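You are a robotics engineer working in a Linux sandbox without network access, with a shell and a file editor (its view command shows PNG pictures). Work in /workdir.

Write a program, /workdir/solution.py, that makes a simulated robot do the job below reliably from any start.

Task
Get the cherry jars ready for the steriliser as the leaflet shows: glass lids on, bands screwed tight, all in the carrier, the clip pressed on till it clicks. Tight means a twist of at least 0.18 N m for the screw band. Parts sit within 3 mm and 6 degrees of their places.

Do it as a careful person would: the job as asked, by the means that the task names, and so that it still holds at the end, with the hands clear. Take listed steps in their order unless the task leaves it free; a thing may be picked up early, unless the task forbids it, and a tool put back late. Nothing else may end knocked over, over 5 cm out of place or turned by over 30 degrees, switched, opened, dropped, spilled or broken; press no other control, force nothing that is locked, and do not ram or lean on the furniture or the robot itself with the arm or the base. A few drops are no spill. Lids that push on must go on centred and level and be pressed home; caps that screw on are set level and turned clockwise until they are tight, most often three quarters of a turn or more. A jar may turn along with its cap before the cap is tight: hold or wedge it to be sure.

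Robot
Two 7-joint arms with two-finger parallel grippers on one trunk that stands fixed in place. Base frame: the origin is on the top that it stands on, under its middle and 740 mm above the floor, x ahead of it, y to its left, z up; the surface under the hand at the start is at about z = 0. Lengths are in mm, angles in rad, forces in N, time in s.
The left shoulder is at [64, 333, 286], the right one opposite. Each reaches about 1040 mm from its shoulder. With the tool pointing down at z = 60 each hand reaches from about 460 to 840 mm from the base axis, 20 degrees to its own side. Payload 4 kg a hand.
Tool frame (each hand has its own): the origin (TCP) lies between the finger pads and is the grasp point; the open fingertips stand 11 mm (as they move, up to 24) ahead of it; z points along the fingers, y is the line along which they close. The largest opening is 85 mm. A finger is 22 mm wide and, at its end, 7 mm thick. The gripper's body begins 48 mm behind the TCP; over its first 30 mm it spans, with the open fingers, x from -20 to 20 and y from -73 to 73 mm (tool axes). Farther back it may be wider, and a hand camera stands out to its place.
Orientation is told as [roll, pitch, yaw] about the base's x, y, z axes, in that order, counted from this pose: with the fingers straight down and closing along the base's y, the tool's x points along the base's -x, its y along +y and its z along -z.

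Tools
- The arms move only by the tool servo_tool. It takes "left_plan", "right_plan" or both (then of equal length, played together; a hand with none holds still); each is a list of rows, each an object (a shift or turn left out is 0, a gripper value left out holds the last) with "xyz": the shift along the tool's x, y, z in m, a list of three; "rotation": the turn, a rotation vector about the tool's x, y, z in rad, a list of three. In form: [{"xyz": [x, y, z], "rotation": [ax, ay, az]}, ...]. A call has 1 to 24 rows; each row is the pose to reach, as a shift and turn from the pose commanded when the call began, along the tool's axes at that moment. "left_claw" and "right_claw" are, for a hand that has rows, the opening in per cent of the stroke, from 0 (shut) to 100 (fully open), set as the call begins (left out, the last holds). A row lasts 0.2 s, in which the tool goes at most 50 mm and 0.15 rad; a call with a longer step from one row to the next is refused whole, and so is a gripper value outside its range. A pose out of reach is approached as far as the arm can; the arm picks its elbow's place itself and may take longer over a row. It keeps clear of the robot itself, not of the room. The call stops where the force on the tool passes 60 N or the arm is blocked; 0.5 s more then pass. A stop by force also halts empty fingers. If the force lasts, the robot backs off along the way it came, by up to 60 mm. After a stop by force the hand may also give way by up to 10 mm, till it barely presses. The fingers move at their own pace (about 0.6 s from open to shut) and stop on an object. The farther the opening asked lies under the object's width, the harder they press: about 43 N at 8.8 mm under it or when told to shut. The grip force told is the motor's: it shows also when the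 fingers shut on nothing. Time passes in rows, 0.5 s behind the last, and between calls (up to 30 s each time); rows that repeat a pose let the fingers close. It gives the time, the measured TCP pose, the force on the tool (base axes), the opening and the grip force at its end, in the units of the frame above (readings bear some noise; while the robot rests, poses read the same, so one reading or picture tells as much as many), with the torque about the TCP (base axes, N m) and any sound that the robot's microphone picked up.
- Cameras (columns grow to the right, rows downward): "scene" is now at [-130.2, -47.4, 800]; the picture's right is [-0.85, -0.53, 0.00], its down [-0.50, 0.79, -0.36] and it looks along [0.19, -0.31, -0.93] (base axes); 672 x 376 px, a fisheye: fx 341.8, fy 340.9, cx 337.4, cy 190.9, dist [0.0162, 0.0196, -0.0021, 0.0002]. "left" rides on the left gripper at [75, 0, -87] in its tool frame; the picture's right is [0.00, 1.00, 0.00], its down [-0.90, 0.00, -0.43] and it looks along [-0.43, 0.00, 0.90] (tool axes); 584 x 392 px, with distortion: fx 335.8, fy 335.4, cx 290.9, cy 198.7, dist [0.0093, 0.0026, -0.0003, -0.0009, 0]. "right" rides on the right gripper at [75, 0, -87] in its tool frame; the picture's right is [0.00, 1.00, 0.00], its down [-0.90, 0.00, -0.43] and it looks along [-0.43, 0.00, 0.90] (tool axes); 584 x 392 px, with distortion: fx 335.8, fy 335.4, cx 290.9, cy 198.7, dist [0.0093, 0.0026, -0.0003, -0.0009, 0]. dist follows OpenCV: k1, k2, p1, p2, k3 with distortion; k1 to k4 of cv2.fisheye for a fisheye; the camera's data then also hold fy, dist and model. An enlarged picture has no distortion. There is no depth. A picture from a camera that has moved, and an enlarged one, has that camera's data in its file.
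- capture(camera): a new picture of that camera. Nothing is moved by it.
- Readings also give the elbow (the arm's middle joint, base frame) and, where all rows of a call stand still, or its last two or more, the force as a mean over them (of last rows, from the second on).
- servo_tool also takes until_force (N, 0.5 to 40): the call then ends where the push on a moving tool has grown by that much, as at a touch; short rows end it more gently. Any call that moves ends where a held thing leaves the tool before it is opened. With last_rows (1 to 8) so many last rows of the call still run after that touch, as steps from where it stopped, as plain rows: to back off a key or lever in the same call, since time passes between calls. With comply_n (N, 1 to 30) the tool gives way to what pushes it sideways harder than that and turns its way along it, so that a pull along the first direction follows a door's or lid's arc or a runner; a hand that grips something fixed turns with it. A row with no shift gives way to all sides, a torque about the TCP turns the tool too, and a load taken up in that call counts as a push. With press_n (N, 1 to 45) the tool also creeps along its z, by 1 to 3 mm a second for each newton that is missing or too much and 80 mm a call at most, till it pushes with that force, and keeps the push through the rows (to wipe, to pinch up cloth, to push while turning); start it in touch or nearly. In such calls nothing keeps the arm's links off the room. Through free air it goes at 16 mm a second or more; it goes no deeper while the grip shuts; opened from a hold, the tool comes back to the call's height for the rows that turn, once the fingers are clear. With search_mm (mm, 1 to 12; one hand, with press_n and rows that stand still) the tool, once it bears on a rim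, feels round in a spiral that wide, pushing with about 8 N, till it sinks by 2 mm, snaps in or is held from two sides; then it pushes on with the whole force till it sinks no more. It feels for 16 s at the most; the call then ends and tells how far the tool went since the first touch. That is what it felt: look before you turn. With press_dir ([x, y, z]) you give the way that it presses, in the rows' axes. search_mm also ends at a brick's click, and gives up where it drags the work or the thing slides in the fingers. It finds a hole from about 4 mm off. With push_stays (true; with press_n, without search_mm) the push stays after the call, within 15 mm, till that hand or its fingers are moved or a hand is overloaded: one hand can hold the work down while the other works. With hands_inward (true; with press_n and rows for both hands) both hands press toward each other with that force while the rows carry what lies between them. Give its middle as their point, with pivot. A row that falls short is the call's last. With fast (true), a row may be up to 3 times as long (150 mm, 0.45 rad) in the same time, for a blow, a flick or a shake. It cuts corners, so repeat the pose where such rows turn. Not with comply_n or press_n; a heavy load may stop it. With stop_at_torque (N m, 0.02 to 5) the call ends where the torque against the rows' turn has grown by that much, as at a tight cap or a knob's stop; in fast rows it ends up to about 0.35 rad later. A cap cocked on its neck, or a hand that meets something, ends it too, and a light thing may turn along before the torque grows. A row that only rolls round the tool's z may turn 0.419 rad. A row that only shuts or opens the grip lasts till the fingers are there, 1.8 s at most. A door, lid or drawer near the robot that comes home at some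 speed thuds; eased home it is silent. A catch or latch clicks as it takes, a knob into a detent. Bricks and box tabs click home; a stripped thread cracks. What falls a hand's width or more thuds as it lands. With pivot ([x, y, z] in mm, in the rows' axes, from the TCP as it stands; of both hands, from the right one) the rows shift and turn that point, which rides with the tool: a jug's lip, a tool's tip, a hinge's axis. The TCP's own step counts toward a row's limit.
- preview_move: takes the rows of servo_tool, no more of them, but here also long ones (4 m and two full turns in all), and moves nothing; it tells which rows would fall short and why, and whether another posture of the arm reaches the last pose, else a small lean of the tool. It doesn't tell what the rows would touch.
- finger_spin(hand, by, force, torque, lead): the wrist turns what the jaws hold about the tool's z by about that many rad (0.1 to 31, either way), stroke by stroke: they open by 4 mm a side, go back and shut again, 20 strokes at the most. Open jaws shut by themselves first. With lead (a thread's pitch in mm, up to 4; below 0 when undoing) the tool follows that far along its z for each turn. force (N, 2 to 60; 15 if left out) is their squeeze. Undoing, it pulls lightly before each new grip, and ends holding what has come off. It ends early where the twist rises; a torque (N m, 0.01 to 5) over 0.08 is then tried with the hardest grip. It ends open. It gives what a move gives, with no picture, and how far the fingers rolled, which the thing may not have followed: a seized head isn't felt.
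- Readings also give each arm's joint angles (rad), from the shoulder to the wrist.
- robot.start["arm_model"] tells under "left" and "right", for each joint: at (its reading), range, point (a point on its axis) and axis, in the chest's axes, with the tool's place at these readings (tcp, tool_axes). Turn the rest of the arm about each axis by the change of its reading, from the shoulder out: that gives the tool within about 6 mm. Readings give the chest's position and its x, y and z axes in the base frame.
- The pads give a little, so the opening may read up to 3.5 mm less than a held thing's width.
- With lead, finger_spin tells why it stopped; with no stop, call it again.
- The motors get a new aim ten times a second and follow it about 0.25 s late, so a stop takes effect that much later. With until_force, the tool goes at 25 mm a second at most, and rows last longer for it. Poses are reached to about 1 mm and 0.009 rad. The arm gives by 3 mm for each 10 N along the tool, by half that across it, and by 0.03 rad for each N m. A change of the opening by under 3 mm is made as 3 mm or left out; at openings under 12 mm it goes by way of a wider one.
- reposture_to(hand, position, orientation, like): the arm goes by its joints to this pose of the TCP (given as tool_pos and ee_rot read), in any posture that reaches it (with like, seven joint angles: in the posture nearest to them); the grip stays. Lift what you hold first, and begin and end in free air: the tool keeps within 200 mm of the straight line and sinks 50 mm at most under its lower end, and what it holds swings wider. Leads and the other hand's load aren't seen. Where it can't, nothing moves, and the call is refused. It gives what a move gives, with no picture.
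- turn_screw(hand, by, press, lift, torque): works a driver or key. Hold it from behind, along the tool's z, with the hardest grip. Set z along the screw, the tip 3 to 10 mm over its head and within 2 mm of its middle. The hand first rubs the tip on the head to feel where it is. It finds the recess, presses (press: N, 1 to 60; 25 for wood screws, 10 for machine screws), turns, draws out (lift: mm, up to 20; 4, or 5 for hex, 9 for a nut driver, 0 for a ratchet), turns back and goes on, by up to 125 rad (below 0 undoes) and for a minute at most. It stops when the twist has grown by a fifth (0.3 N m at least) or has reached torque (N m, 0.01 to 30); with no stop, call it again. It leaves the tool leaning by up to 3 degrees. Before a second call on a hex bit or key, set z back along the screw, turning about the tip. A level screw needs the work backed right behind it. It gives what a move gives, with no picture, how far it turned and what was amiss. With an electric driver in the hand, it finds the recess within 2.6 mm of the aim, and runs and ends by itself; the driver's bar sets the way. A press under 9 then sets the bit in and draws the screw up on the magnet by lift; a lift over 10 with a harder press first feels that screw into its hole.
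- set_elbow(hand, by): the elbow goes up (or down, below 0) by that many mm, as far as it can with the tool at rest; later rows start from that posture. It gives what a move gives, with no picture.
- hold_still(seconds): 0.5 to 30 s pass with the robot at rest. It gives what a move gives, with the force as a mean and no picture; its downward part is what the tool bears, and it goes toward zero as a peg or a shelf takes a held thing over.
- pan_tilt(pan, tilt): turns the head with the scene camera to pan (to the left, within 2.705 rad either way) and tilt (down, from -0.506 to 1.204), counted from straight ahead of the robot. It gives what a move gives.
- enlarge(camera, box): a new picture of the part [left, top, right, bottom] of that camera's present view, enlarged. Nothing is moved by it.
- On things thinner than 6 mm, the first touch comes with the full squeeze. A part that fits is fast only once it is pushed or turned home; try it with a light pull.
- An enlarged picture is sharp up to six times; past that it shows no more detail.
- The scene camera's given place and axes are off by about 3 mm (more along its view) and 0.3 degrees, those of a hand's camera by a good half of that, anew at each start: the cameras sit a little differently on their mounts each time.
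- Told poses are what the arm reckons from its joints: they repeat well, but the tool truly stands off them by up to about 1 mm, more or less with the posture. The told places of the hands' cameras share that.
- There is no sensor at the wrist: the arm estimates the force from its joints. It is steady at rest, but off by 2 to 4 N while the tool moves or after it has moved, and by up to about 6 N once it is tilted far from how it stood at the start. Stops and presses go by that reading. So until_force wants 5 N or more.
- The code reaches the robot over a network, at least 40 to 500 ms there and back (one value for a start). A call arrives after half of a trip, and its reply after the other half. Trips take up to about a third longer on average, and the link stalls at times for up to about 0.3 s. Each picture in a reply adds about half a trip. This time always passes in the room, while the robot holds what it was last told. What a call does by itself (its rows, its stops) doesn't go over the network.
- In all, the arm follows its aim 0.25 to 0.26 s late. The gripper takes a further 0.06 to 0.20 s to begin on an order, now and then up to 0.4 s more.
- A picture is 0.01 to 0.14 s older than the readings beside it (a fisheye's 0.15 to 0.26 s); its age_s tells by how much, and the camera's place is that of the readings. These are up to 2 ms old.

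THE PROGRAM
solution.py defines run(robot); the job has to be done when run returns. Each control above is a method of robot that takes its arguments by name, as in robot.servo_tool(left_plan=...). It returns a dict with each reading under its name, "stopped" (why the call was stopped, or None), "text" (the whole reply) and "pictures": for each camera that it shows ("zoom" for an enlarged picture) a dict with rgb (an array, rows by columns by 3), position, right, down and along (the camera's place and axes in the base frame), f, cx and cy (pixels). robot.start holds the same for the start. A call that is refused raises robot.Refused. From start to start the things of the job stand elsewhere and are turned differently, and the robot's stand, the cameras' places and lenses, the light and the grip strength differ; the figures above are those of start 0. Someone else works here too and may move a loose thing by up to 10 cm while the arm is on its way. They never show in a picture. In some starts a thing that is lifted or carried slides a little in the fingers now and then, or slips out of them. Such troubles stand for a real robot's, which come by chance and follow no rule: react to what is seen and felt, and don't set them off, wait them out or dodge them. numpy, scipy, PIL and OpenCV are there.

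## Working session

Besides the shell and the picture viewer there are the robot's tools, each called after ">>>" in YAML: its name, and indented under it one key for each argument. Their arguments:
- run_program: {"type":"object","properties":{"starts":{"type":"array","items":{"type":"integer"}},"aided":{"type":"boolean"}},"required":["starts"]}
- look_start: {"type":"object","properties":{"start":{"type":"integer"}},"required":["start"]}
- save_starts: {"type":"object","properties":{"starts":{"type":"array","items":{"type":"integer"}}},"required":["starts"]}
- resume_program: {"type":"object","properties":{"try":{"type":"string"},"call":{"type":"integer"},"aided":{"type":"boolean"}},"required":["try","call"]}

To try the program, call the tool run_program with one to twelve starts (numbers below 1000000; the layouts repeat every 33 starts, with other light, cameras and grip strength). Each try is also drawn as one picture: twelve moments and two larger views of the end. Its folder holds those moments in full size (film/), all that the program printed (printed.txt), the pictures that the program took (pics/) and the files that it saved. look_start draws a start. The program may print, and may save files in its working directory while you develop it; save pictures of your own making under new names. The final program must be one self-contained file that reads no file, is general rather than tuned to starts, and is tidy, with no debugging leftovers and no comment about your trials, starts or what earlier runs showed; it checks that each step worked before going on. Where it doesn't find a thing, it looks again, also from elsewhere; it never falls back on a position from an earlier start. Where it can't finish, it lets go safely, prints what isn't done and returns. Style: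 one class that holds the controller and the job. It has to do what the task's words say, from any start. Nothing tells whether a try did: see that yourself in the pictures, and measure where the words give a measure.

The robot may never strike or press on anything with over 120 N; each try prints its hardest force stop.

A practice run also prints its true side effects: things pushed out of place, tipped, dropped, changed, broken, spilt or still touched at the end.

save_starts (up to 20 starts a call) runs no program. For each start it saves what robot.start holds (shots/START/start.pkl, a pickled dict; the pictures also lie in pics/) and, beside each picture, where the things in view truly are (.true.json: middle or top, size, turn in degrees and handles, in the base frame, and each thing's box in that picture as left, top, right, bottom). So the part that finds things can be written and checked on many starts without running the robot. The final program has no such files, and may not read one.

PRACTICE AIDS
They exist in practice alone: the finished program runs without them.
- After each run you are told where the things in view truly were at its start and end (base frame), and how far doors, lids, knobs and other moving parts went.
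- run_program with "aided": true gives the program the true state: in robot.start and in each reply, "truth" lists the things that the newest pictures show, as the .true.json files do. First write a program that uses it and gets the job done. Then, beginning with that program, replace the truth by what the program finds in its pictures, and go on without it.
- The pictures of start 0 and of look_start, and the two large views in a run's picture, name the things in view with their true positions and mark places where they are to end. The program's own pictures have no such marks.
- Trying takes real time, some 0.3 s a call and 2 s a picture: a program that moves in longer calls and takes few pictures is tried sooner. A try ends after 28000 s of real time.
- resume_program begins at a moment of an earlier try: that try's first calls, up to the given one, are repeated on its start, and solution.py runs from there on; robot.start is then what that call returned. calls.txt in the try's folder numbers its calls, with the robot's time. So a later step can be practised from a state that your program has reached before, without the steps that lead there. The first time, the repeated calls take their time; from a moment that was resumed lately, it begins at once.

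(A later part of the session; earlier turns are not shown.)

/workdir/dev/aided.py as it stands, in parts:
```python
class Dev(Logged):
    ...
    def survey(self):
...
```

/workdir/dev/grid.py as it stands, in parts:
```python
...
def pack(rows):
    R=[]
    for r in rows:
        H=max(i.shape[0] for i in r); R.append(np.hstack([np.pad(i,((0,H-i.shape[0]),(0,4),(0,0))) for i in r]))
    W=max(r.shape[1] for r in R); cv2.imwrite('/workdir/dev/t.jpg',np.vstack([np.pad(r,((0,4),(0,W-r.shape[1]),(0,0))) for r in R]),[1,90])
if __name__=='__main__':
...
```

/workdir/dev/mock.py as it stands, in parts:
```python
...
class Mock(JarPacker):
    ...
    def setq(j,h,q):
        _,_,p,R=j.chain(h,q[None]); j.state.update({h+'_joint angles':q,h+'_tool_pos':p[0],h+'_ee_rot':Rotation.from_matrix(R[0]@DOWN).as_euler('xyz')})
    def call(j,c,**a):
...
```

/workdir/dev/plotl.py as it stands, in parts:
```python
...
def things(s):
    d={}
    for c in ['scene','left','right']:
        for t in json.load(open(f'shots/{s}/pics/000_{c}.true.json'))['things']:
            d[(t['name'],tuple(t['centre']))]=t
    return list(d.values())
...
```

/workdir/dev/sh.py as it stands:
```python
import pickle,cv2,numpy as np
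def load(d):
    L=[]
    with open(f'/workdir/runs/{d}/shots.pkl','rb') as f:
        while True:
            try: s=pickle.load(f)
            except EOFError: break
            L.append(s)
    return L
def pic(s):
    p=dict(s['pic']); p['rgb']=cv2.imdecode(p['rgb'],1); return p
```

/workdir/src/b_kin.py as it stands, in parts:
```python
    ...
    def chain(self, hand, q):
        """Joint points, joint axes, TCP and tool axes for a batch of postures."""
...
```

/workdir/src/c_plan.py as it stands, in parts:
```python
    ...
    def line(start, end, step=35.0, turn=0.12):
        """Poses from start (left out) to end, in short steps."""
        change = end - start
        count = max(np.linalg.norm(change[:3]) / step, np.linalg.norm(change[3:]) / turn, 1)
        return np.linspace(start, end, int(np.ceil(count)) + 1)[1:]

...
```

View /workdir/runs/023_start60/film.png

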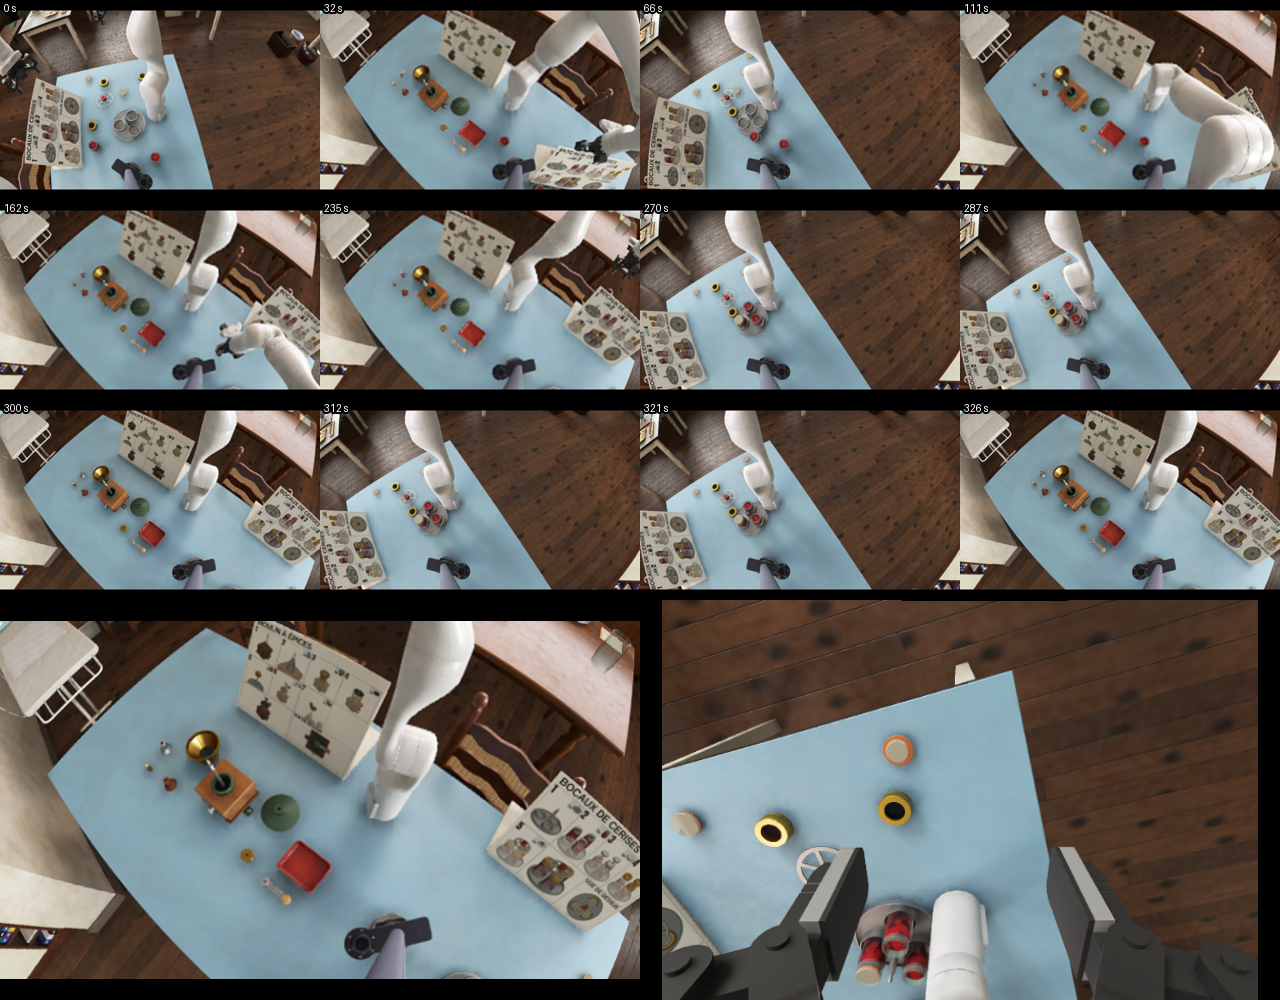

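```bash
cd /workdir
for s in 34 48 61 16; do echo "== $s"; grep -E "tighten" runs/023_start$s/log.txt | grep -v -E "PIC|swing|preview" | sed -E 's/stopped in row/STOP/; s/\(the readings.*//; s/; the commanded.*//; s/<screw//; s/\((left|right) hand\)//' | cut -c1-200 | head -$([ $s = 34 ] && echo 60 || echo 0); grep -E "stop_at_torque" runs/023_start$s/log.txt | sed -E 's/stopped in row/STOP/; s/; the commanded.*//' | cut -c1-200; done
```

```text
== 34
231 398s tighten L 2 {'left_claw': 75.3} [223.2, -0.9, 133.3] [0.001, -0.002, -1.796] F [-0.1, -1.3, -0.3] Tz 0.11 w 63.1 
232 400s tighten L 4 {'until_force': 10} [222.9, -0.8, 98.0] [0.001, -0.002, -1.798] F [0.1, -1.3, 0.0] Tz 0.18 w 63.1 
233 402s grip<tighten L 1 {'left_claw': 0.0} [222.8, -0.7, 98.1] [0.001, -0.002, -1.798] F [0.1, -1.1, 0.0] Tz 0.19 w 54.8 
234 403s tighten L 2 {} [222.8, -0.7, 98.1] [0.001, -0.002, -1.798] F [0.0, -1.2, -0.1] Tz 0.2 w 54.8 
235 404s tighten R 4 {'right_claw': 82.4} [246.4, -63.9, 65.2] [0.004, 1.281, -1.217] F [0.7, 0.3, 0.9] Tz 0.13 w 70.3 
237 408s tighten R 7 {'until_force': 10} [224.8, -4.7, 47.2] [0.002, 1.279, -1.218] F [-0.2, -0.2, 0.4] Tz -0.12 w 70.3 
238 410s grip<tighten R 1 {'right_claw': 0.0} [224.7, -5.1, 47.2] [-0.004, 1.278, -1.225] F [-1.1, -0.4, 0.2] Tz -0.21 w 50.4 
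240 411s roll<tighten L 5 {'stop_at_torque': 0.4} [223.3, -0.8, 98.1] [0.002, -0.002, -1.894] F [-0.5, -1.4, 0.0] Tz 0.04 w 54.8 ['STOP 4 : the torque grew by the amount asked
242 413s grip<tighten R 1 {'right_claw': 82.4} [225.1, -5.7, 47.1] [-0.007, 1.278, -1.25] F [-0.5, -0.2, 0.0] Tz -0.13 w 70.3 
243 415s tighten R 4 {} [244.9, -64.0, 66.0] [-0.005, 1.277, -1.248] F [-0.1, 1.4, 0.1] Tz -0.12 w 70.3 
244 416s tighten R 4 {} [261.0, -109.3, 181.1] [-0.005, 1.274, -1.25] F [-0.3, -0.4, 0.1] Tz -0.1 w 70.3 
245 417s grip<tighten L 1 {'left_claw': 75.3} [223.7, -0.6, 97.8] [0.002, -0.002, -1.892] F [-0.9, -1.1, -0.2] Tz 0.09 w 64.3 
246 418s tighten L 3 {} [224.0, -1.1, 200.9] [-0.002, 0.0, -1.789] F [-1.6, -1.2, -0.7] Tz -0.05 w 64.3 
302 534s tighten R 2 {'right_claw': 75.3} [249.3, 77.7, 132.3] [-0.004, 0.002, 0.3] F [-2.0, 0.3, 1.4] Tz -0.11 w 64.3 
303 536s tighten R 4 {'until_force': 10} [248.7, 78.2, 97.7] [-0.002, 0.002, 0.3] F [-2.2, 0.7, 1.0] Tz -0.06 w 64.3 
304 538s grip<tighten R 1 {'right_claw': 0.0} [248.8, 78.0, 98.2] [-0.002, 0.0, 0.3] F [-1.8, -0.3, 1.1] Tz -0.06 w 54.4 
305 539s tighten R 2 {} [248.8, 78.0, 98.2] [0.0, 0.0, 0.3] F [-1.9, -0.4, 1.1] Tz -0.06 w 54.4 
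306 540s tighten L 4 {'left_claw': 82.4} [283.0, 136.7, 54.0] [-0.009, 1.452, 1.039] F [-0.1, 1.5, -1.5] Tz 0.33 w 70.3 
308 544s tighten L 7 {'until_force': 10} [250.3, 81.6, 46.9] [0.003, 1.449, 1.049] F [0.3, 1.6, 1.9] Tz 0.25 w 70.3 
309 546s grip<tighten L 1 {'left_claw': 0.0} [250.4, 81.7, 46.7] [0.007, 1.448, 1.051] F [0.3, 1.9, 2.4] Tz 0.12 w 50.9 
311 547s roll<tighten R 5 {'stop_at_torque': 0.4} [248.8, 77.9, 98.2] [0.0, 0.002, 0.218] F [-1.6, 0.1, 1.3] Tz -0.1 w 54.4 ['STOP 4 : the torque grew by the amount asked
313 549s grip<tighten L 1 {'left_claw': 82.4} [250.4, 81.7, 46.7] [0.004, 1.447, 1.031] F [0.9, 1.8, 1.0] Tz 0.18 w 70.8 
314 550s tighten L 4 {} [283.1, 137.9, 54.6] [0.004, 1.447, 1.031] F [0.0, 1.3, -0.9] Tz 0.06 w 70.8 
315 552s tighten L 4 {} [308.8, 180.2, 180.6] [0.004, 1.445, 1.032] F [-1.1, 1.9, -1.3] Tz 0.49 w 70.8 
316 553s grip<tighten R 1 {'right_claw': 75.3} [248.5, 78.1, 98.1] [0.002, 0.0, 0.225] F [-1.0, 0.0, 1.0] Tz 0.02 w 64.3 
317 554s tighten R 3 {} [247.2, 77.5, 200.7] [-0.002, 0.0, 0.312] F [-1.5, 1.0, -1.5] Tz -0.23 w 64.3 
370 661s tighten R 2 {'right_claw': 75.3} [166.6, 59.6, 132.8] [0.0, 0.0, 2.845] F [-0.2, 1.1, 0.9] Tz -0.08 w 64.3 
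371 663s tighten R 4 {'until_force': 10} [166.9, 60.1, 98.3] [0.0, 0.0, 2.843] F [-1.1, -0.6, 0.6] Tz 0.15 w 64.3 
372 664s grip<tighten R 1 {'right_claw': 0.0} [166.9, 60.0, 98.5] [-0.002, 0.0, 2.843] F [-1.1, -0.8, 0.3] Tz 0.14 w 54.8 
373 666s tighten R 8 {} [166.9, 59.9, 203.1] [0.002, 0.0, -2.941] F [-0.7, 0.9, -3.5] Tz -0.05 w 54.8 
374 667s tighten L 2 {'left_claw': 82.4} [214.8, 101.0, 165.2] [-0.005, -1.154, -2.438] F [0.7, 0.1, 0.8] Tz 0.24 w 70.8 
376 671s tighten L 7 {'until_force': 10} [169.0, 62.3, 138.7] [-0.005, -1.154, -2.438] F [0.0, 0.5, -0.6] Tz 0.28 w 70.8 
377 672s grip<tighten L 1 {'left_claw': 0.0} [169.2, 62.3, 138.8] [-0.004, -1.154, -2.438] F [0.5, 0.6, -0.4] Tz 0.3 w 51.1 
379 674s roll<tighten R 5 {'stop_at_torque': 0.4} [166.6, 60.0, 202.9] [0.002, 0.0, -3.044] F [-0.2, 2.4, -3.2] Tz -0.48 w 54.8 ['STOP 4 : the torque grew by the amount asked
381 675s grip<tighten L 1 {'left_claw': 82.4} [169.3, 62.3, 138.8] [-0.003, -1.152, -2.452] F [0.5, 0.5, -0.5] Tz 0.25 w 70.0 
382 676s tighten L 4 {} [215.5, 100.7, 165.5] [-0.003, -1.152, -2.452] F [0.1, 1.6, -1.0] Tz 0.29 w 70.0 
383 678s tighten L 2 {} [251.0, 129.4, 179.7] [-0.003, -1.152, -2.452] F [-0.6, 0.1, -0.9] Tz 0.4 w 70.0 
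384 680s tighten R 8 {} [166.9, 60.1, 168.3] [0.0, 0.0, 2.861] F [-1.2, 0.1, -0.4] Tz 0.09 w 54.8 
385 684s tighten R 15 {'until_force': 8} [166.4, 60.1, 98.3] [0.0, 0.0, 2.861] F [-1.5, 0.6, -1.7] Tz -0.03 w 54.8 ["STOP 15 : the force on the tool changed by as much as was asked
386 685s grip<tighten R 1 {'right_claw': 75.3} [166.4, 60.2, 98.4] [0.0, 0.0, 2.861] F [-2.2, 0.3, 0.0] Tz -0.06 w 64.8 
387 686s tighten R 3 {} [167.7, 58.3, 200.2] [-0.005, 0.0, 2.841] F [-1.3, 1.2, -0.6] Tz -0.18 w 64.8 
240 411s roll<tighten L 5 {'stop_at_torque': 0.4} [223.3, -0.8, 98.1] [0.002, -0.002, -1.894] F [-0.5, -1.4, 0.0] Tz 0.04 w 54.8 ['STOP 4 (left hand): the torque grew by the amount asked
311 547s roll<tighten R 5 {'stop_at_torque': 0.4} [248.8, 77.9, 98.2] [0.0, 0.002, 0.218] F [-1.6, 0.1, 1.3] Tz -0.1 w 54.4 ['STOP 4 (right hand): the torque grew by the amount asked
379 674s roll<tighten R 5 {'stop_at_torque': 0.4} [166.6, 60.0, 202.9] [0.002, 0.0, -3.044] F [-0.2, 2.4, -3.2] Tz -0.48 w 54.8 ['STOP 4 (right hand): the torque grew by the amount asked
== 48
229 407s roll<tighten L 5 {'stop_at_torque': 0.4} [338.7, -194.9, 97.9] [0.0, 0.0, -1.908] F [-2.1, -0.4, -0.5] Tz 0.01 w 53.2 ['STOP 4 (left hand): the torque grew by the amount asked
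295 524s roll<tighten L 5 {'stop_at_torque': 0.4} [381.7, -124.8, 202.8] [-0.005, 0.0, -1.607] F [-1.2, -0.3, -3.2] Tz -0.21 w 54.8 ['STOP 3 (left hand): the torque grew by the amount asked
361 652s roll<tighten L 5 {'stop_at_torque': 0.4} [298.8, -122.9, 203.2] [-0.002, 0.002, -0.443] F [0.8, -0.5, -4.6] Tz -0.07 w 54.8 ['STOP 3 (left hand): the torque grew by the amount asked
== 61
249 418s roll<tighten L 5 {'stop_at_torque': 0.4} [341.8, -165.0, 257.7] [-0.002, 0.0, 2.129] F [1.1, -0.2, -3.6] Tz -0.27 w 54.8 ['STOP 4 (left hand): the torque grew by the amount asked
315 538s roll<tighten L 5 {'stop_at_torque': 0.4} [422.3, -189.8, 97.9] [0.002, 0.002, -0.49] F [1.7, -1.6, 0.8] Tz -0.07 w 54.8 ['STOP 4 (left hand): the torque grew by the amount asked
382 671s roll<tighten R 5 {'stop_at_torque': 0.4} [403.7, -108.8, 98.3] [0.002, 0.0, 1.389] F [0.5, 0.2, -0.6] Tz -0.14 w 53.2 ['STOP 3 (right hand): the torque grew by the amount asked
== 16
257 514s roll<tighten L 5 {'stop_at_torque': 0.4} [230.0, 53.4, 203.7] [-0.002, 0.0, 2.077] F [-0.5, -1.0, -2.4] Tz -0.55 w 53.1 ['STOP 4 (left hand): the torque grew by the amount asked
327 659s roll<tighten L 5 {'stop_at_torque': 0.4} [307.1, 21.8, 98.1] [0.004, 0.0, -0.272] F [-0.5, 0.6, 1.5] Tz -0.07 w 54.1 ['STOP 3 (left hand): the torque grew by the amount asked
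396 825s roll<tighten R 5 {'stop_at_torque': 0.4} [294.6, 105.0, 98.5] [0.002, 0.0, 1.459] F [-0.1, -2.0, 3.1] Tz 0.06 w 53.1 ['STOP 5 (right hand): the torque grew by the amount asked
```

```bash
cd /workdir && python - <<'E'
import sys; sys.path.insert(0,'/workdir/dev')
from sh import *
for st in (34,48,61,16,38):
    L=load(f'023_start{st}'); print('==',st)
    for s in L:
        if 'tighten' in s['who'] or 'run_down' in s['who'] or 'press' in s['who']:
            J=[t for t in s['truth'] if t['name']=='cherry jar']; out=[]
            for b in s['truth']:
                if b['name']=='screw band':
                    j=min(J,key=lambda j:np.hypot(j['centre'][0]-b['centre'][0],j['centre'][1]-b['centre'][1]))
                    out.append(f"{(b['yaw']-j['yaw']+180)%360-180:5.0f} z{b['centre'][2]-j['centre'][2]:.0f}/{j['centre'][2]:.0f}")
            print(s['n'],s['who'][8:16],s['cam'][0],' | '.join(out))
E
```

```text
== 34
181 run_down r   165 z45/43 |  -157 z45/43 |  -115 z45/43
230 tighten< l   -19 z38/43 |  -157 z45/43 |  -115 z45/43
236 tighten< r   -19 z38/43 |  -157 z45/43 |  -115 z45/43
239 tighten< r   -19 z38/43 |  -157 z45/43 |  -115 z45/43
241 tighten< r   -25 z38/43 |  -157 z45/43 |  -115 z45/43
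247 tighten< l   -25 z38/43 |  -157 z45/43 |  -115 z45/43
252 run_down l   -25 z38/43 |  -157 z45/43 |  -115 z45/43
301 tighten< r   -24 z38/43 |  -157 z45/43 |    61 z38/43
307 tighten< l   -24 z38/43 |  -157 z45/43 |    61 z39/43
310 tighten< l   -24 z38/43 |  -157 z45/43 |    61 z39/43
312 tighten< l   -24 z38/43 |  -157 z45/43 |    56 z38/43
318 tighten< r   -24 z38/43 |  -157 z45/43 |    56 z38/43
324 run_down r   -24 z38/43 |  -157 z45/43 |    56 z38/43
369 tighten< r   -24 z38/43 |    21 z39/43 |    56 z38/43
375 tighten< l   -24 z38/43 |    20 z38/148 |    56 z38/43
378 tighten< l   -24 z38/43 |    20 z38/148 |    56 z38/43
380 tighten< l   -24 z38/43 |    15 z38/148 |    56 z38/43
388 tighten< r   -24 z38/43 |    15 z38/43 |    56 z38/43
415 press_cl r   -24 z38/43 |    16 z38/43 |    56 z38/43
== 48
171 run_down r   -32 z45/43 |    16 z45/43 |   -29 z45/43
219 tighten< l   -32 z45/43 |  -167 z38/43 |   -29 z45/43
225 tighten< r   -32 z45/43 |  -167 z38/43 |   -29 z45/43
228 tighten< r   -32 z45/43 |  -168 z39/43 |   -29 z45/43
230 tighten< r   -32 z45/43 |  -171 z38/43 |   -29 z45/43
236 tighten< l   -32 z45/43 |  -171 z38/43 |   -29 z45/43
241 run_down l   -32 z45/43 |  -171 z38/43 |   -29 z45/43
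285 tighten< l   -32 z45/43 |  -171 z38/43 |   147 z38/43
291 tighten< r   -32 z45/43 |  -171 z38/43 |   147 z38/148
294 tighten< r   -32 z45/43 |  -171 z38/43 |   147 z38/148
296 tighten< r   -32 z45/43 |  -171 z38/43 |   144 z38/148
304 tighten< l   -32 z45/43 |  -171 z38/43 |   143 z38/43
307 run_down l   -32 z45/43 |  -171 z38/43 |   143 z38/43
351 tighten< l   145 z39/43 |  -171 z38/43 |   143 z38/43
357 tighten< r   145 z38/148 |  -171 z38/43 |   143 z38/43
360 tighten< r   145 z38/148 |  -171 z38/43 |   143 z38/43
362 tighten< r   141 z38/148 |  -171 z38/43 |   143 z38/43
370 tighten< l   140 z38/43 |  -171 z38/43 |   143 z38/43
398 press_cl r   140 z38/43 |  -171 z38/43 |   143 z38/43
== 61
195 run_down l  -137 z45/43 |     8 z45/43 |   161 z45/43
239 tighten< l  -137 z45/43 |  -175 z38/43 |   161 z45/43
245 tighten< r  -137 z45/43 |  -175 z39/202 |   161 z45/43
248 tighten< r  -137 z45/43 |  -175 z39/202 |   161 z45/43
250 tighten< r  -137 z45/43 |   178 z39/202 |   161 z45/43
258 tighten< l  -137 z45/43 |   178 z38/43 |   161 z45/43
261 run_down l  -137 z45/43 |   178 z38/43 |   161 z45/43
305 tighten< l  -137 z45/43 |   178 z38/43 |   -22 z38/43
311 tighten< r  -137 z45/43 |   178 z38/43 |   -22 z38/43
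314 tighten< r  -137 z45/43 |   178 z38/43 |   -22 z39/43
316 tighten< r  -137 z45/43 |   178 z38/43 |   -26 z39/43
322 tighten< l  -137 z45/43 |   178 z38/43 |   -26 z38/43
325 run_down l  -137 z45/43 |   178 z38/43 |   -26 z38/43
372 tighten< r    40 z39/43 |   178 z38/43 |   -26 z38/43
378 tighten< l    41 z39/43 |   178 z38/43 |   -26 z38/43
381 tighten< l    41 z39/43 |   178 z38/43 |   -26 z38/43
383 tighten< l    37 z38/43 |   178 z38/43 |   -26 z38/43
389 tighten< r    37 z38/43 |   178 z38/43 |   -26 z38/43
416 press_cl r    37 z38/43 |   178 z38/43 |   -26 z38/43
== 16
203 run_down l   168 z45/43 |   -98 z45/43 |   -15 z45/43
247 tighten< l   168 z45/43 |    78 z38/43 |   -15 z45/43
253 tighten< r   168 z45/43 |    78 z38/149 |   -15 z45/43
256 tighten< r   168 z45/43 |    78 z38/149 |   -15 z45/43
258 tighten< r   168 z45/43 |    74 z38/149 |   -15 z45/43
266 tighten< l   168 z45/43 |    75 z38/43 |   -15 z45/43
270 run_down l   168 z45/43 |    75 z38/43 |   -15 z45/43
317 tighten< l   -16 z39/43 |    75 z38/43 |   -15 z45/43
323 tighten< r   -16 z39/43 |    75 z38/43 |   -15 z45/43
326 tighten< r   -16 z39/43 |    75 z38/43 |   -15 z45/43
328 tighten< r   -19 z38/43 |    75 z38/43 |   -15 z45/43
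334 tighten< l   -20 z38/43 |    75 z38/43 |   -15 z45/43
339 run_down l   -20 z38/43 |    75 z38/43 |   -15 z45/43
386 tighten< r   -20 z38/43 |    76 z38/43 |   161 z39/43
392 tighten< l   -20 z38/43 |    76 z38/43 |   161 z39/43
395 tighten< l   -20 z38/43 |    76 z38/43 |   161 z39/43
397 tighten< l   -20 z38/43 |    76 z38/43 |   157 z39/43
403 tighten< r   -20 z38/43 |    76 z38/43 |   157 z38/43
433 press_cl r   -20 z38/43 |    76 z38/43 |   157 z38/43
== 38
167 run_down r  -138 z45/43 |   -96 z45/43 |  -160 z45/43
212 tighten< r    37 z38/43 |   -96 z45/43 |  -160 z45/43
218 tighten< l    38 z38/43 |   -96 z45/43 |  -160 z45/43
221 tighten< l    38 z38/43 |   -96 z45/43 |  -160 z45/43
270 tighten< l    38 z38/43 |   -96 z45/43 |  -160 z45/43
278 tighten< r    38 z38/43 |   -96 z45/43 |  -160 z45/43
282 run_down r    38 z38/43 |   -96 z45/43 |  -160 z45/43
331 tighten< l    38 z38/43 |    81 z38/43 |  -160 z45/43
337 tighten< r    38 z38/43 |    81 z38/43 |  -160 z45/43
340 tighten< r    38 z38/43 |    81 z39/43 |  -160 z45/43
342 tighten< r    38 z38/43 |    76 z38/43 |  -160 z45/43
348 tighten< l    38 z38/43 |    76 z38/43 |  -160 z45/43
354 run_down l    38 z38/43 |    76 z38/43 |  -160 z45/43
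403 tighten< r    38 z38/43 |    76 z38/43 |    16 z39/43
409 tighten< l    38 z38/43 |    76 z38/43 |    16 z39/43
412 tighten< l    38 z38/43 |    76 z38/43 |    16 z39/43
414 tighten< l    38 z38/43 |    76 z38/43 |    11 z38/43
420 tighten< r    38 z38/43 |    76 z38/43 |    12 z38/43
448 press_cl r    38 z38/43 |    76 z38/43 |    12 z38/43
```

```bash
cd /workdir && cat > dev/mt.py <<'E'
import cv2,numpy as np
def mont(ims,cols,w=None,out='/workdir/dev/t.jpg',labels=None):
    o=[]
    for k,im in enumerate(ims):
        im=np.ascontiguousarray(im)
        if im.ndim==2: im=np.dstack([im]*3)
        im=np.clip(im,0,255).astype(np.uint8)
        if w: im=cv2.resize(im,(w,int(im.shape[0]*w/im.shape[1])),interpolation=cv2.INTER_AREA if w<im.shape[1] else cv2.INTER_CUBIC)
        if labels: im=im.copy(); cv2.putText(im,str(labels[k]),(3,14),0,0.45,(0,0,0),3); cv2.putText(im,str(labels[k]),(3,14),0,0.45,(255,255,0),1)
        o.append(im)
    H=max(i.shape[0] for i in o);W=max(i.shape[1] for i in o)
    o=[np.pad(i,((0,H-i.shape[0]),(0,W-i.shape[1]),(0,0))) for i in o]
    while len(o)%cols: o.append(o[0]*0)
    cv2.imwrite(out,np.vstack([np.hstack(o[i:i+cols]) for i in range(0,len(o),cols)])[...,::-1],[1,90])
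E
python - <<'E'
import sys; sys.path.insert(0,'/workdir/dev')
from sh import *; from mt import *
L=[s for s in load('023_start34') if 'take' in s['who'] or 'put' in s['who']]
print(len(L))
idx=[0,1,2, 6,7,8, 16,17,18, 25,26,27, 28,29,30]
mont([pic(L[i])['rgb'] for i in idx if i<len(L)],3,labels=[L[i]['who'] for i in idx if i<len(L)])
E
```

```text
32
```

View /workdir/dev/t.jpg

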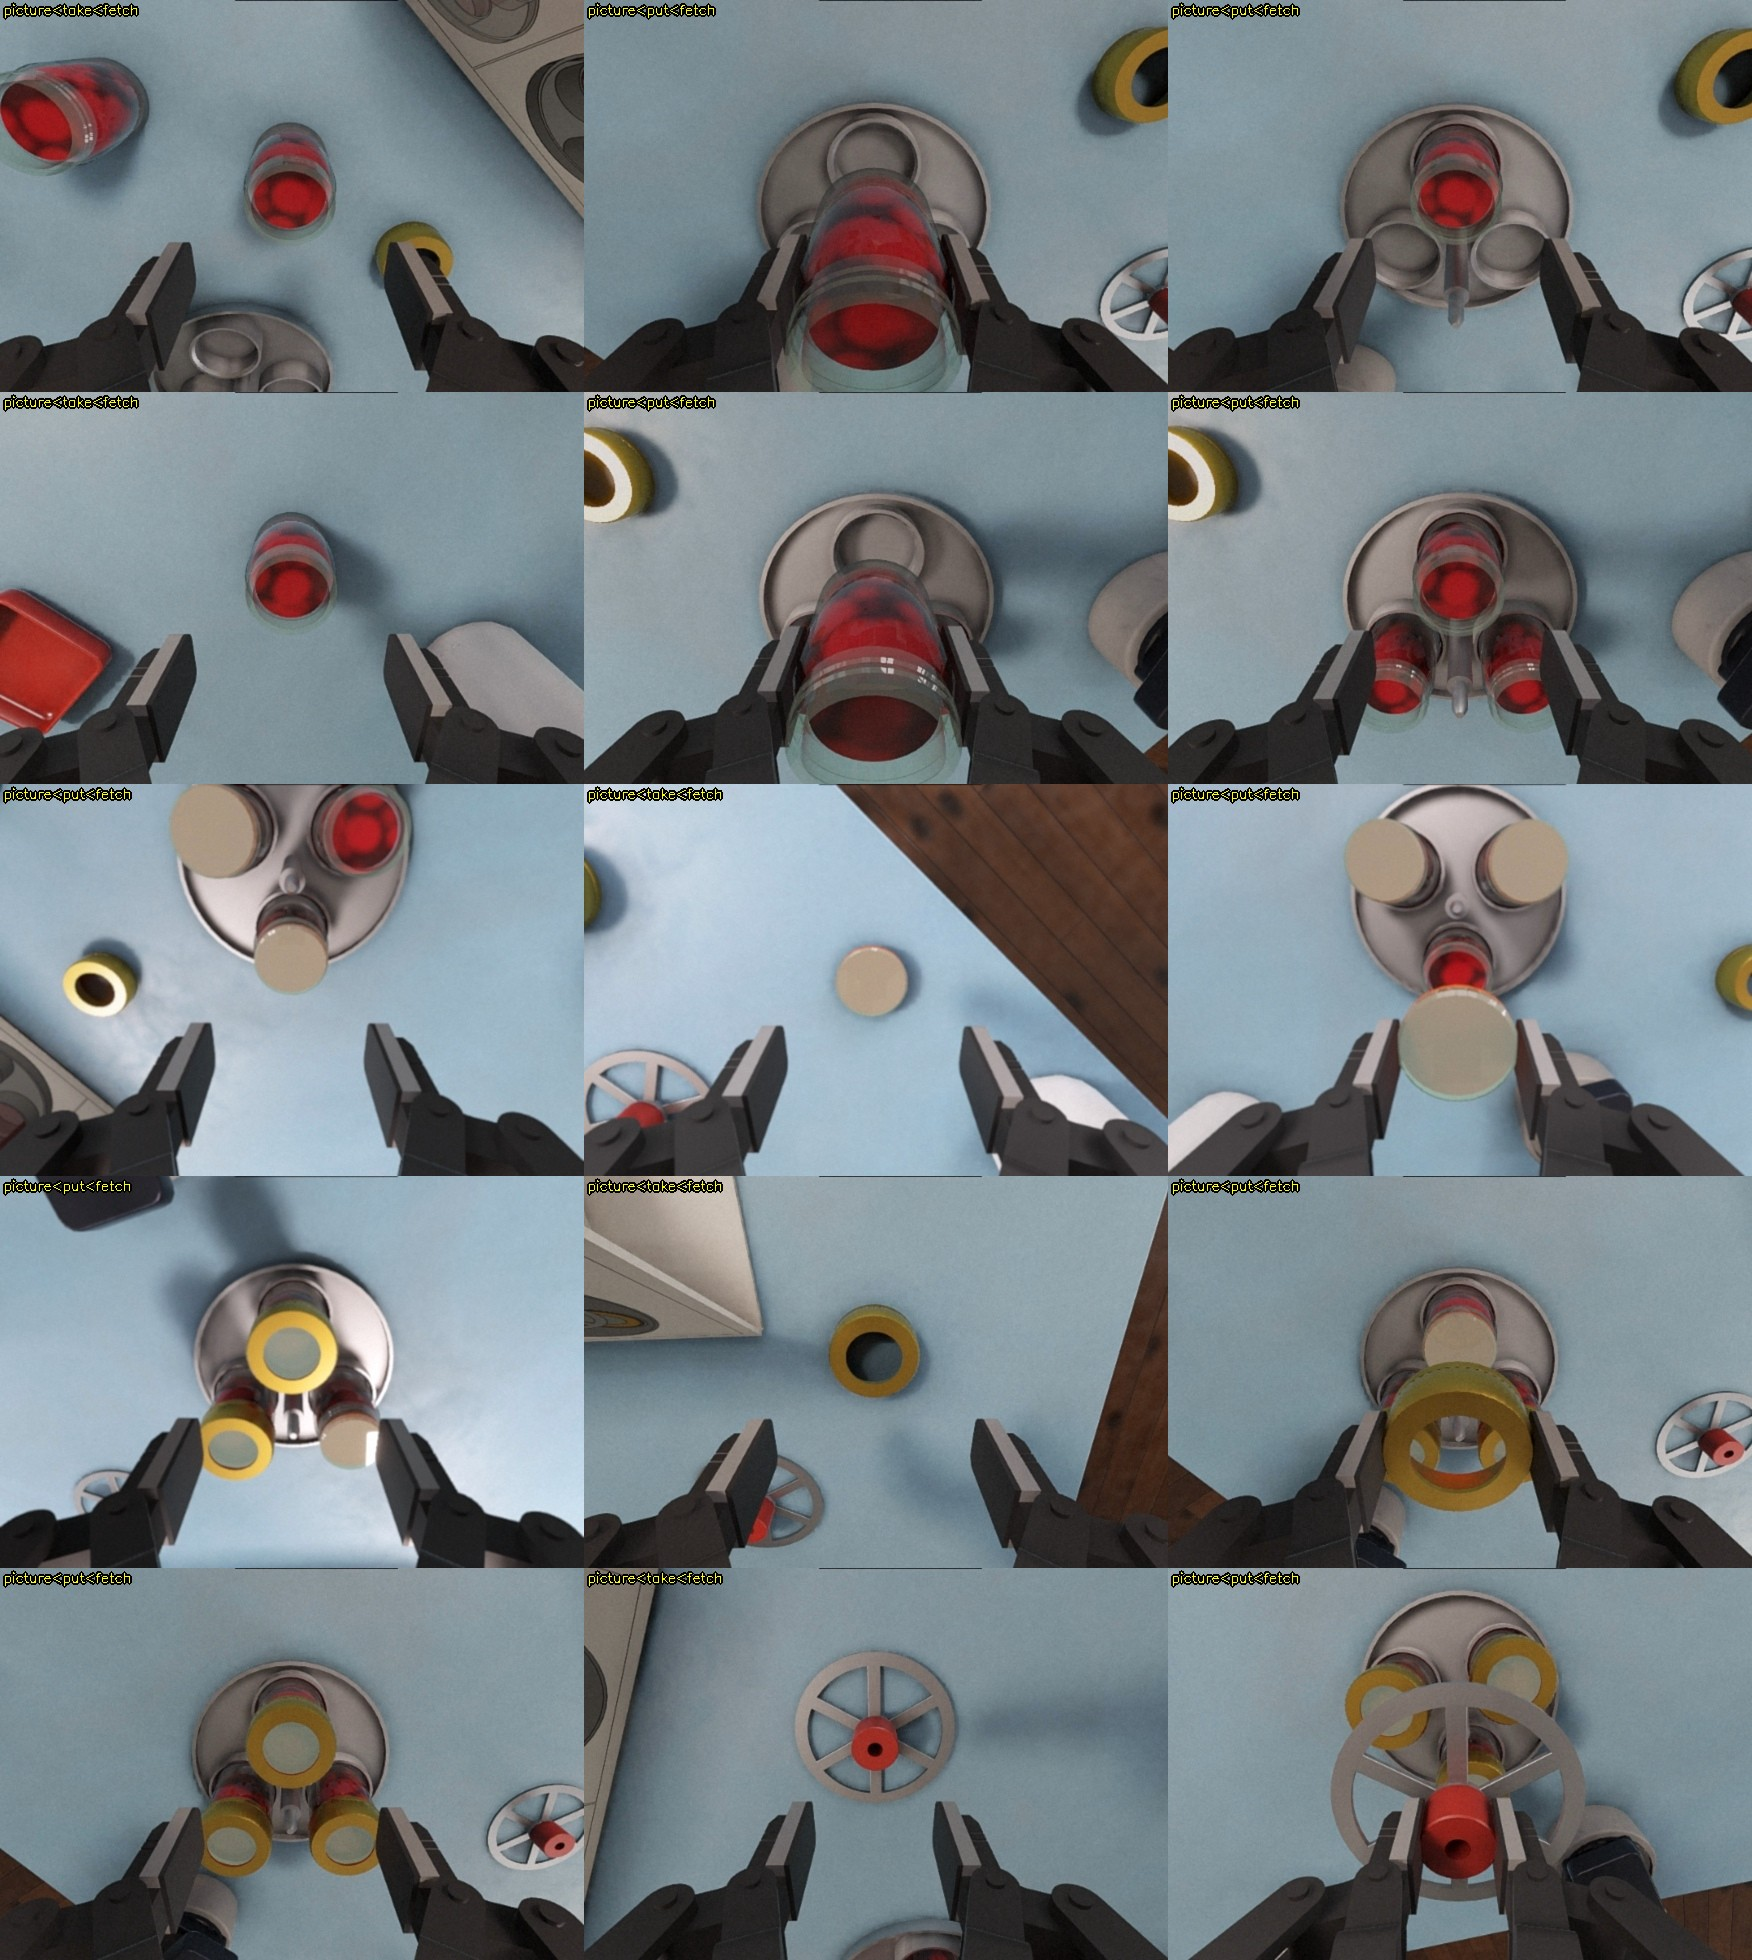

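```bash
cd /workdir && python - <<'E'
import sys; sys.path.insert(0,'/workdir/dev')
from sh import *; from mt import *
ims=[];lab=[]
for st,ks in ((37,(2,3,4)),(60,(2,3,4)),(38,(2,3,4)),(46,(2,3,4)),(39,(0,1,3))):
    L=load(f'023_start{st}')
    for k in ks: ims.append(pic(L[k])['rgb']); lab.append(f"{st} {L[k]['cam']}")
mont(ims,3,labels=lab)
E
```

```text
(no output)
```

View /workdir/dev/t.jpg

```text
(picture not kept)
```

```bash
cd /workdir && cat > dev/data.py <<'E'
"""datasets: every item = dict(pic,truth,who,cam,run,s)"""
import sys,glob,pickle,json,os; sys.path.insert(0,'/workdir/dev')
import numpy as np,cv2
from sh import load,pic
from plotl import things
os.chdir('/workdir')
NM={'cherry jar':'jar','glass lid':'lid','screw band':'band','spring clip':'clip','jar carrier':'carrier'}
H={'jar':78,'lid':14,'band':21,'clip':28,'carrier':113}
def shots(pat='023_*',who=None):
    for d in sorted(glob.glob('/workdir/runs/'+pat)):
        if not os.path.exists(d+'/shots.pkl'): continue
        for s in load(os.path.basename(d)):
            if who and not any(w in s['who'] for w in who): continue
            s['pic']=pic(s); s['run']=os.path.basename(d); yield s
def starts():
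    for k in range(33):
        st=pickle.load(open(f'shots/{k}/start.pkl','rb'))
        for c in('scene','left','right'): yield dict(pic=st['pictures'][c],truth=things(k),who='start',cam=c,run=f's{k}',s=st,n=0)
def surveys():
    for d in sorted(glob.glob('/workdir/runs/021_*')):
        S=pickle.load(open(d+'/survey.pkl','rb'))
        for c,p in S['pics']: yield dict(pic=p,truth=S['truth'],who='survey',cam=c,run=os.path.basename(d),n=0)
def feet(s,name):
    T=s['truth']; T=T.values() if isinstance(T,dict) else T
    return [np.r_[t['centre'][:2],t['centre'][2]-H[name]/2,t['yaw'],t.get('tilt',0)] for t in T if NM.get(t['name'])==name]
def proj(p,P):
    d=(P-np.array(p['position']))@np.array([p['right'],p['down'],p['along']]).T
    x,y,z=d[...,0],d[...,1],d[...,2]; k=p.get('dist',[0]*5)
    if p.get('model')=='fisheye':
        r=np.hypot(x,y)+1e-9; t=np.arctan2(r,z); t2=t*t; s=t*(1+t2*(k[0]+t2*(k[1]+t2*(k[2]+t2*k[3]))))/r; x,y=x*s,y*s
    else:
        z=np.maximum(z,1); x,y=x/z,y/z; r2=np.minimum(x*x+y*y,4); s=1+r2*(k[0]+r2*k[1])
        x,y=x*s+2*k[2]*x*y+k[3]*(r2+2*x*x),y*s+k[2]*(r2+2*y*y)+2*k[3]*x*y
    return np.stack([p['f']*x+p['cx'],p.get('fy',p['f'])*y+p['cy']],-1)
def samp(im,uv,border=np.nan):
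    sh=uv.shape[:-1]; u=uv.reshape(-1,2).astype(np.float32); n=len(u); m=-n%1000
    u=np.pad(u,((0,m),(0,0))).reshape(-1,1000,2)
    o=cv2.remap(im.astype(np.float32),u,None,cv2.INTER_LINEAR,borderMode=cv2.BORDER_CONSTANT,borderValue=(border,)*4)
    return o.reshape(n+m,-1)[:n].reshape(*sh,-1)
def circ(c,r,z,n=48):
    a=np.arange(n)*2*np.pi/n; return np.c_[c[0]+r*np.cos(a),c[1]+r*np.sin(a),np.full(n,c[2]+z)]
E
cat > /tmp/st.py <<'E'
import sys; sys.path.insert(0,'/workdir/dev')
from data import *
import itertools
def chroma(rgb):
    l=np.log(rgb.astype(np.float32)+8); return np.stack([l[...,0]-l[...,2],l[...,1]-(l[...,0]+l[...,2])/2,l.mean(-1)],-1)
D={k:[] for k in('table','jar','lid','band','bandside','knob','wheel','carrier','paper','TT')}
for s in itertools.chain(shots(who=('survey','take')),surveys(),starts()):
    p=s['pic']; c=chroma(cv2.GaussianBlur(p['rgb'],(0,0),0.8)); m=(c[...,0]<-0.08)&(c[...,1]>-0.02)&(c[...,2]>4.2)
    if m.mean()<0.03: continue
    T=np.median(c[m],0); D['TT'].append(T); c=c-[0,0,T[2]]
    def add(k,P):
        v=samp(c,proj(p,P))
        if np.isfinite(v).all() and np.median(v[:,2])>-1.3: D[k].append(np.r_[np.median(v,0),T[:2]])
    for f in feet(s,'jar'):
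        if f[2]<2 and f[4]<5: add('jar',circ(f,10,50)); add('table',circ(f,60,0))
    for f in feet(s,'lid'):
        if f[2]<2 and f[4]<5: add('lid',circ(f,12,12))
    for f in feet(s,'band'):
        if f[2]<2: add('band',circ(f,22,21))
    for f in feet(s,'clip'): add('knob',circ(f,9,24)); add('wheel',circ(f,48,3))
    for f in feet(s,'carrier'): add('carrier',circ(f,70,5))
    T_=s['truth']; T_=T_.values() if isinstance(T_,dict) else T_
    for t in T_:
        if 'leaflet' in t['name'] and s['cam']=='scene':
            a=np.radians(t['yaw']+90); d=np.array([np.cos(a),np.sin(a),0]); w=np.array([-d[1],d[0],0]); u,v=np.meshgrid(np.linspace(-190,190,12),np.linspace(20,240,6))
            add('paper',(np.r_[t['centre'][:2],0]-96.5*d+u[...,None]*w+v[...,None]*(d*.508+[0,0,1])).reshape(-1,3))
T=np.array(D['TT']); print('table est',np.percentile(T,[0,5,50,95,100],axis=0).round(2).T)
im=np.full((800,1500,3),255,np.uint8); col=dict(table=(255,150,0),jar=(0,0,255),lid=(0,160,0),band=(0,200,230),knob=(200,0,200),wheel=(0,0,0),carrier=(140,140,140),paper=(0,100,200))
for k,C in col.items():
    v=np.array(D[k]); print(k,len(v),'rel',np.percentile(np.c_[v[:,:2]-v[:,3:],v[:,2]],[5,25,50,75,95],axis=0).round(2).T.tolist())
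    for x in v: cv2.circle(im,(int(200+(x[0]-x[3])*500),int(400-(x[1]-x[4])*500)),2,C,-1)
for g in np.arange(-.25,2.6,.25): cv2.putText(im,f'{g}',(int(200+g*500),790),0,.4,(0,0,0))
for g in np.arange(-.75,.8,.25): cv2.putText(im,f'{g}',(5,int(400-g*500)),0,.4,(0,0,0))
cv2.imwrite('dev/t.jpg',im)
E
python /tmp/st.py
```

```text
table est [[-0.39 -0.34 -0.23 -0.14 -0.1 ]
 [-0.01  0.02  0.05  0.06  0.08]
 [ 4.49  4.96  5.19  5.37  5.45]]
table 640 rel [[-0.1, -0.02, 0.0, 0.03, 0.1], [-0.02, -0.01, -0.0, 0.0, 0.01], [-0.29, -0.12, -0.04, 0.0, 0.11]]
jar 677 rel [[0.34, 0.59, 0.87, 1.1, 1.37], [-0.67, -0.5, -0.36, -0.23, -0.07], [-1.11, -0.9, -0.76, -0.6, -0.08]]
lid 812 rel [[0.3, 0.35, 0.4, 0.44, 0.48], [-0.05, -0.03, -0.02, -0.01, -0.01], [-0.15, -0.08, -0.05, -0.0, 0.07]]
band 884 rel [[0.28, 0.69, 0.87, 0.98, 1.3], [-0.04, 0.11, 0.14, 0.17, 0.25], [-0.73, -0.47, -0.34, -0.18, 0.09]]
knob 362 rel [[0.26, 0.82, 0.98, 1.08, 1.38], [-0.49, -0.42, -0.38, -0.32, -0.05], [-0.8, -0.64, -0.53, -0.41, -0.22]]
wheel 335 rel [[0.08, 0.12, 0.16, 0.19, 0.32], [-0.06, -0.04, -0.03, -0.03, -0.02], [-0.63, -0.05, 0.0, 0.09, 0.2]]
carrier 256 rel [[0.19, 0.23, 0.26, 0.29, 0.31], [-0.06, -0.05, -0.05, -0.04, -0.04], [-0.65, -0.33, -0.27, -0.05, 0.11]]
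paper 40 rel [[0.28, 0.32, 0.35, 0.37, 0.4], [-0.05, -0.04, -0.04, -0.03, -0.02], [-0.24, -0.16, -0.1, -0.04, 0.02]]
```

View /workdir/dev/t.jpg

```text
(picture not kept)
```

```bash
cd /workdir
cat > /tmp/rz.py <<'E'
import sys; sys.path.insert(0,'/workdir/dev')
from data import *; from mt import mont
def grads(p):
    g=cv2.GaussianBlur(p['rgb'].astype(np.float32),(0,0),0.8); return cv2.Sobel(g,-1,1,0,scale=1/8),cv2.Sobel(g,-1,0,1,scale=1/8)
def resp(p,G,P,N):
    uv=proj(p,P); T=np.cross([0,0,1.],N); t=proj(p,P+T*.5)-uv; t/=np.linalg.norm(t,axis=-1,keepdims=True)+1e-9
    e=np.linalg.norm(samp(G[0],uv,0)*t[...,1:]-samp(G[1],uv,0)*t[...,:1],axis=-1); return e/(e+8)
a=np.arange(72)*2*np.pi/72; U=np.c_[np.cos(a),np.sin(a),0*a]
GUESS={'jar':[(20,66),(19.5,78)],'lid':[(23,14)],'band':[(26,21),(16.5,21)],'clip':[(52,3),(13.5,28),(4.3,28)],'carrier':[(83,14)]}
RR={'jar':(12,32,-2,84),'lid':(12,32,-6,22),'band':(12,32,-6,28),'clip':(0,58,-6,34),'carrier':(70,92,-6,26),'ring':(20,36,-4,34)}
acc={k:[] for k in RR}
for s in shots(who=('take','put')):
    if s['run'][-2:] in('37','40'): continue
    p=s['pic']; tcp=np.array(s['s'][s['cam']+'_tool_pos']); G=None
    for k in GUESS:
        for f in feet(s,k):
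            if f[4]>2 or f[2]>2: continue
            if k=='carrier':
                if 'put' not in s['who'] or np.hypot(*(f[:2]-tcp[:2]))>60 or tcp[2]>160: continue
            elif 'take' not in s['who'] or np.hypot(*(f[:2]-tcp[:2]))>12: continue
            G=G or grads(p); f[2]=0
            dx=np.stack(np.meshgrid(*[np.arange(-5,5.1,.25)]*2,[0]),-1).reshape(-1,3)
            P=np.vstack([U*r+[0,0,z] for r,z in GUESS[k]]); N=np.vstack([U]*len(GUESS[k]))
            c=f[:3]+dx[resp(p,G,f[:3]+dx[:,None]+P,N).mean(1).argmax()]
            def rz(k,c):
                r0,r1,z0,z1=RR[k]; r=np.arange(r0,r1,.2); z=np.arange(z0,z1,.5)[::-1]
                d=np.array(p['position'])-c; d[2]=0; d/=np.linalg.norm(d); m=U@d
                e=resp(p,G,c+r[None,:,None,None]*U+z[:,None,None,None]*np.array([0,0,1.]),U)
                acc[k].append(np.stack([e[...,m>.6].mean(-1),e[...,abs(m)<.5].mean(-1),e[...,m<-.6].mean(-1)],-1))
            if k!='carrier': rz(k,c)
            else:
                rz(k,c)
                R=[c+47.5*np.array([np.cos(b),np.sin(b),0]) for b in np.radians(f[3]+90+np.arange(3)*120)]
                q=min(R,key=lambda q:np.hypot(*(q[:2]-tcp[:2])))
                if s['s'][s['cam']+'_width']<55: rz('ring',q)
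ims=[]
for k,v in acc.items():
    m=np.mean(v,0); print(k,len(v)); m=np.clip((m-.1)/(np.quantile(m,.998)-.1),0,1)**2*255; r0,r1,z0,z1=RR[k]
    S=28 if k!='clip' else 10; Z=7 if k=='jar' else 14
    im=cv2.resize(m,(int((r1-r0)*S),int((z1-z0)*Z))).astype(np.uint8).copy()
    for r in range(r0,r1,2 if k!='clip' else 4): x=int((r-r0+.1)*S); cv2.line(im,(x,0),(x,8),(255,255,255)); cv2.putText(im,str(r),(x,20),0,.4,(255,255,255))
    for z in range(z0,z1,4): y=int((z1-z-.25)*Z); cv2.line(im,(0,y),(8,y),(255,255,255)); cv2.putText(im,str(z),(10,y+4),0,.4,(255,255,255))
    ims.append(im)
mont(ims,3)
E
time python /tmp/rz.py
```

```text
Traceback (most recent call last):
  File "/tmp/rz.py", line 14, in <module>
    p=s['pic']; tcp=np.array(s['s'][s['cam']+'_tool_pos']); G=None
                             ~~~~~~^^^^^^^^^^^^^^^^^^^^^^
KeyError: 'scene_tool_pos'

real	0m3.306s
user	0m3.083s
sys	0m0.381s
```

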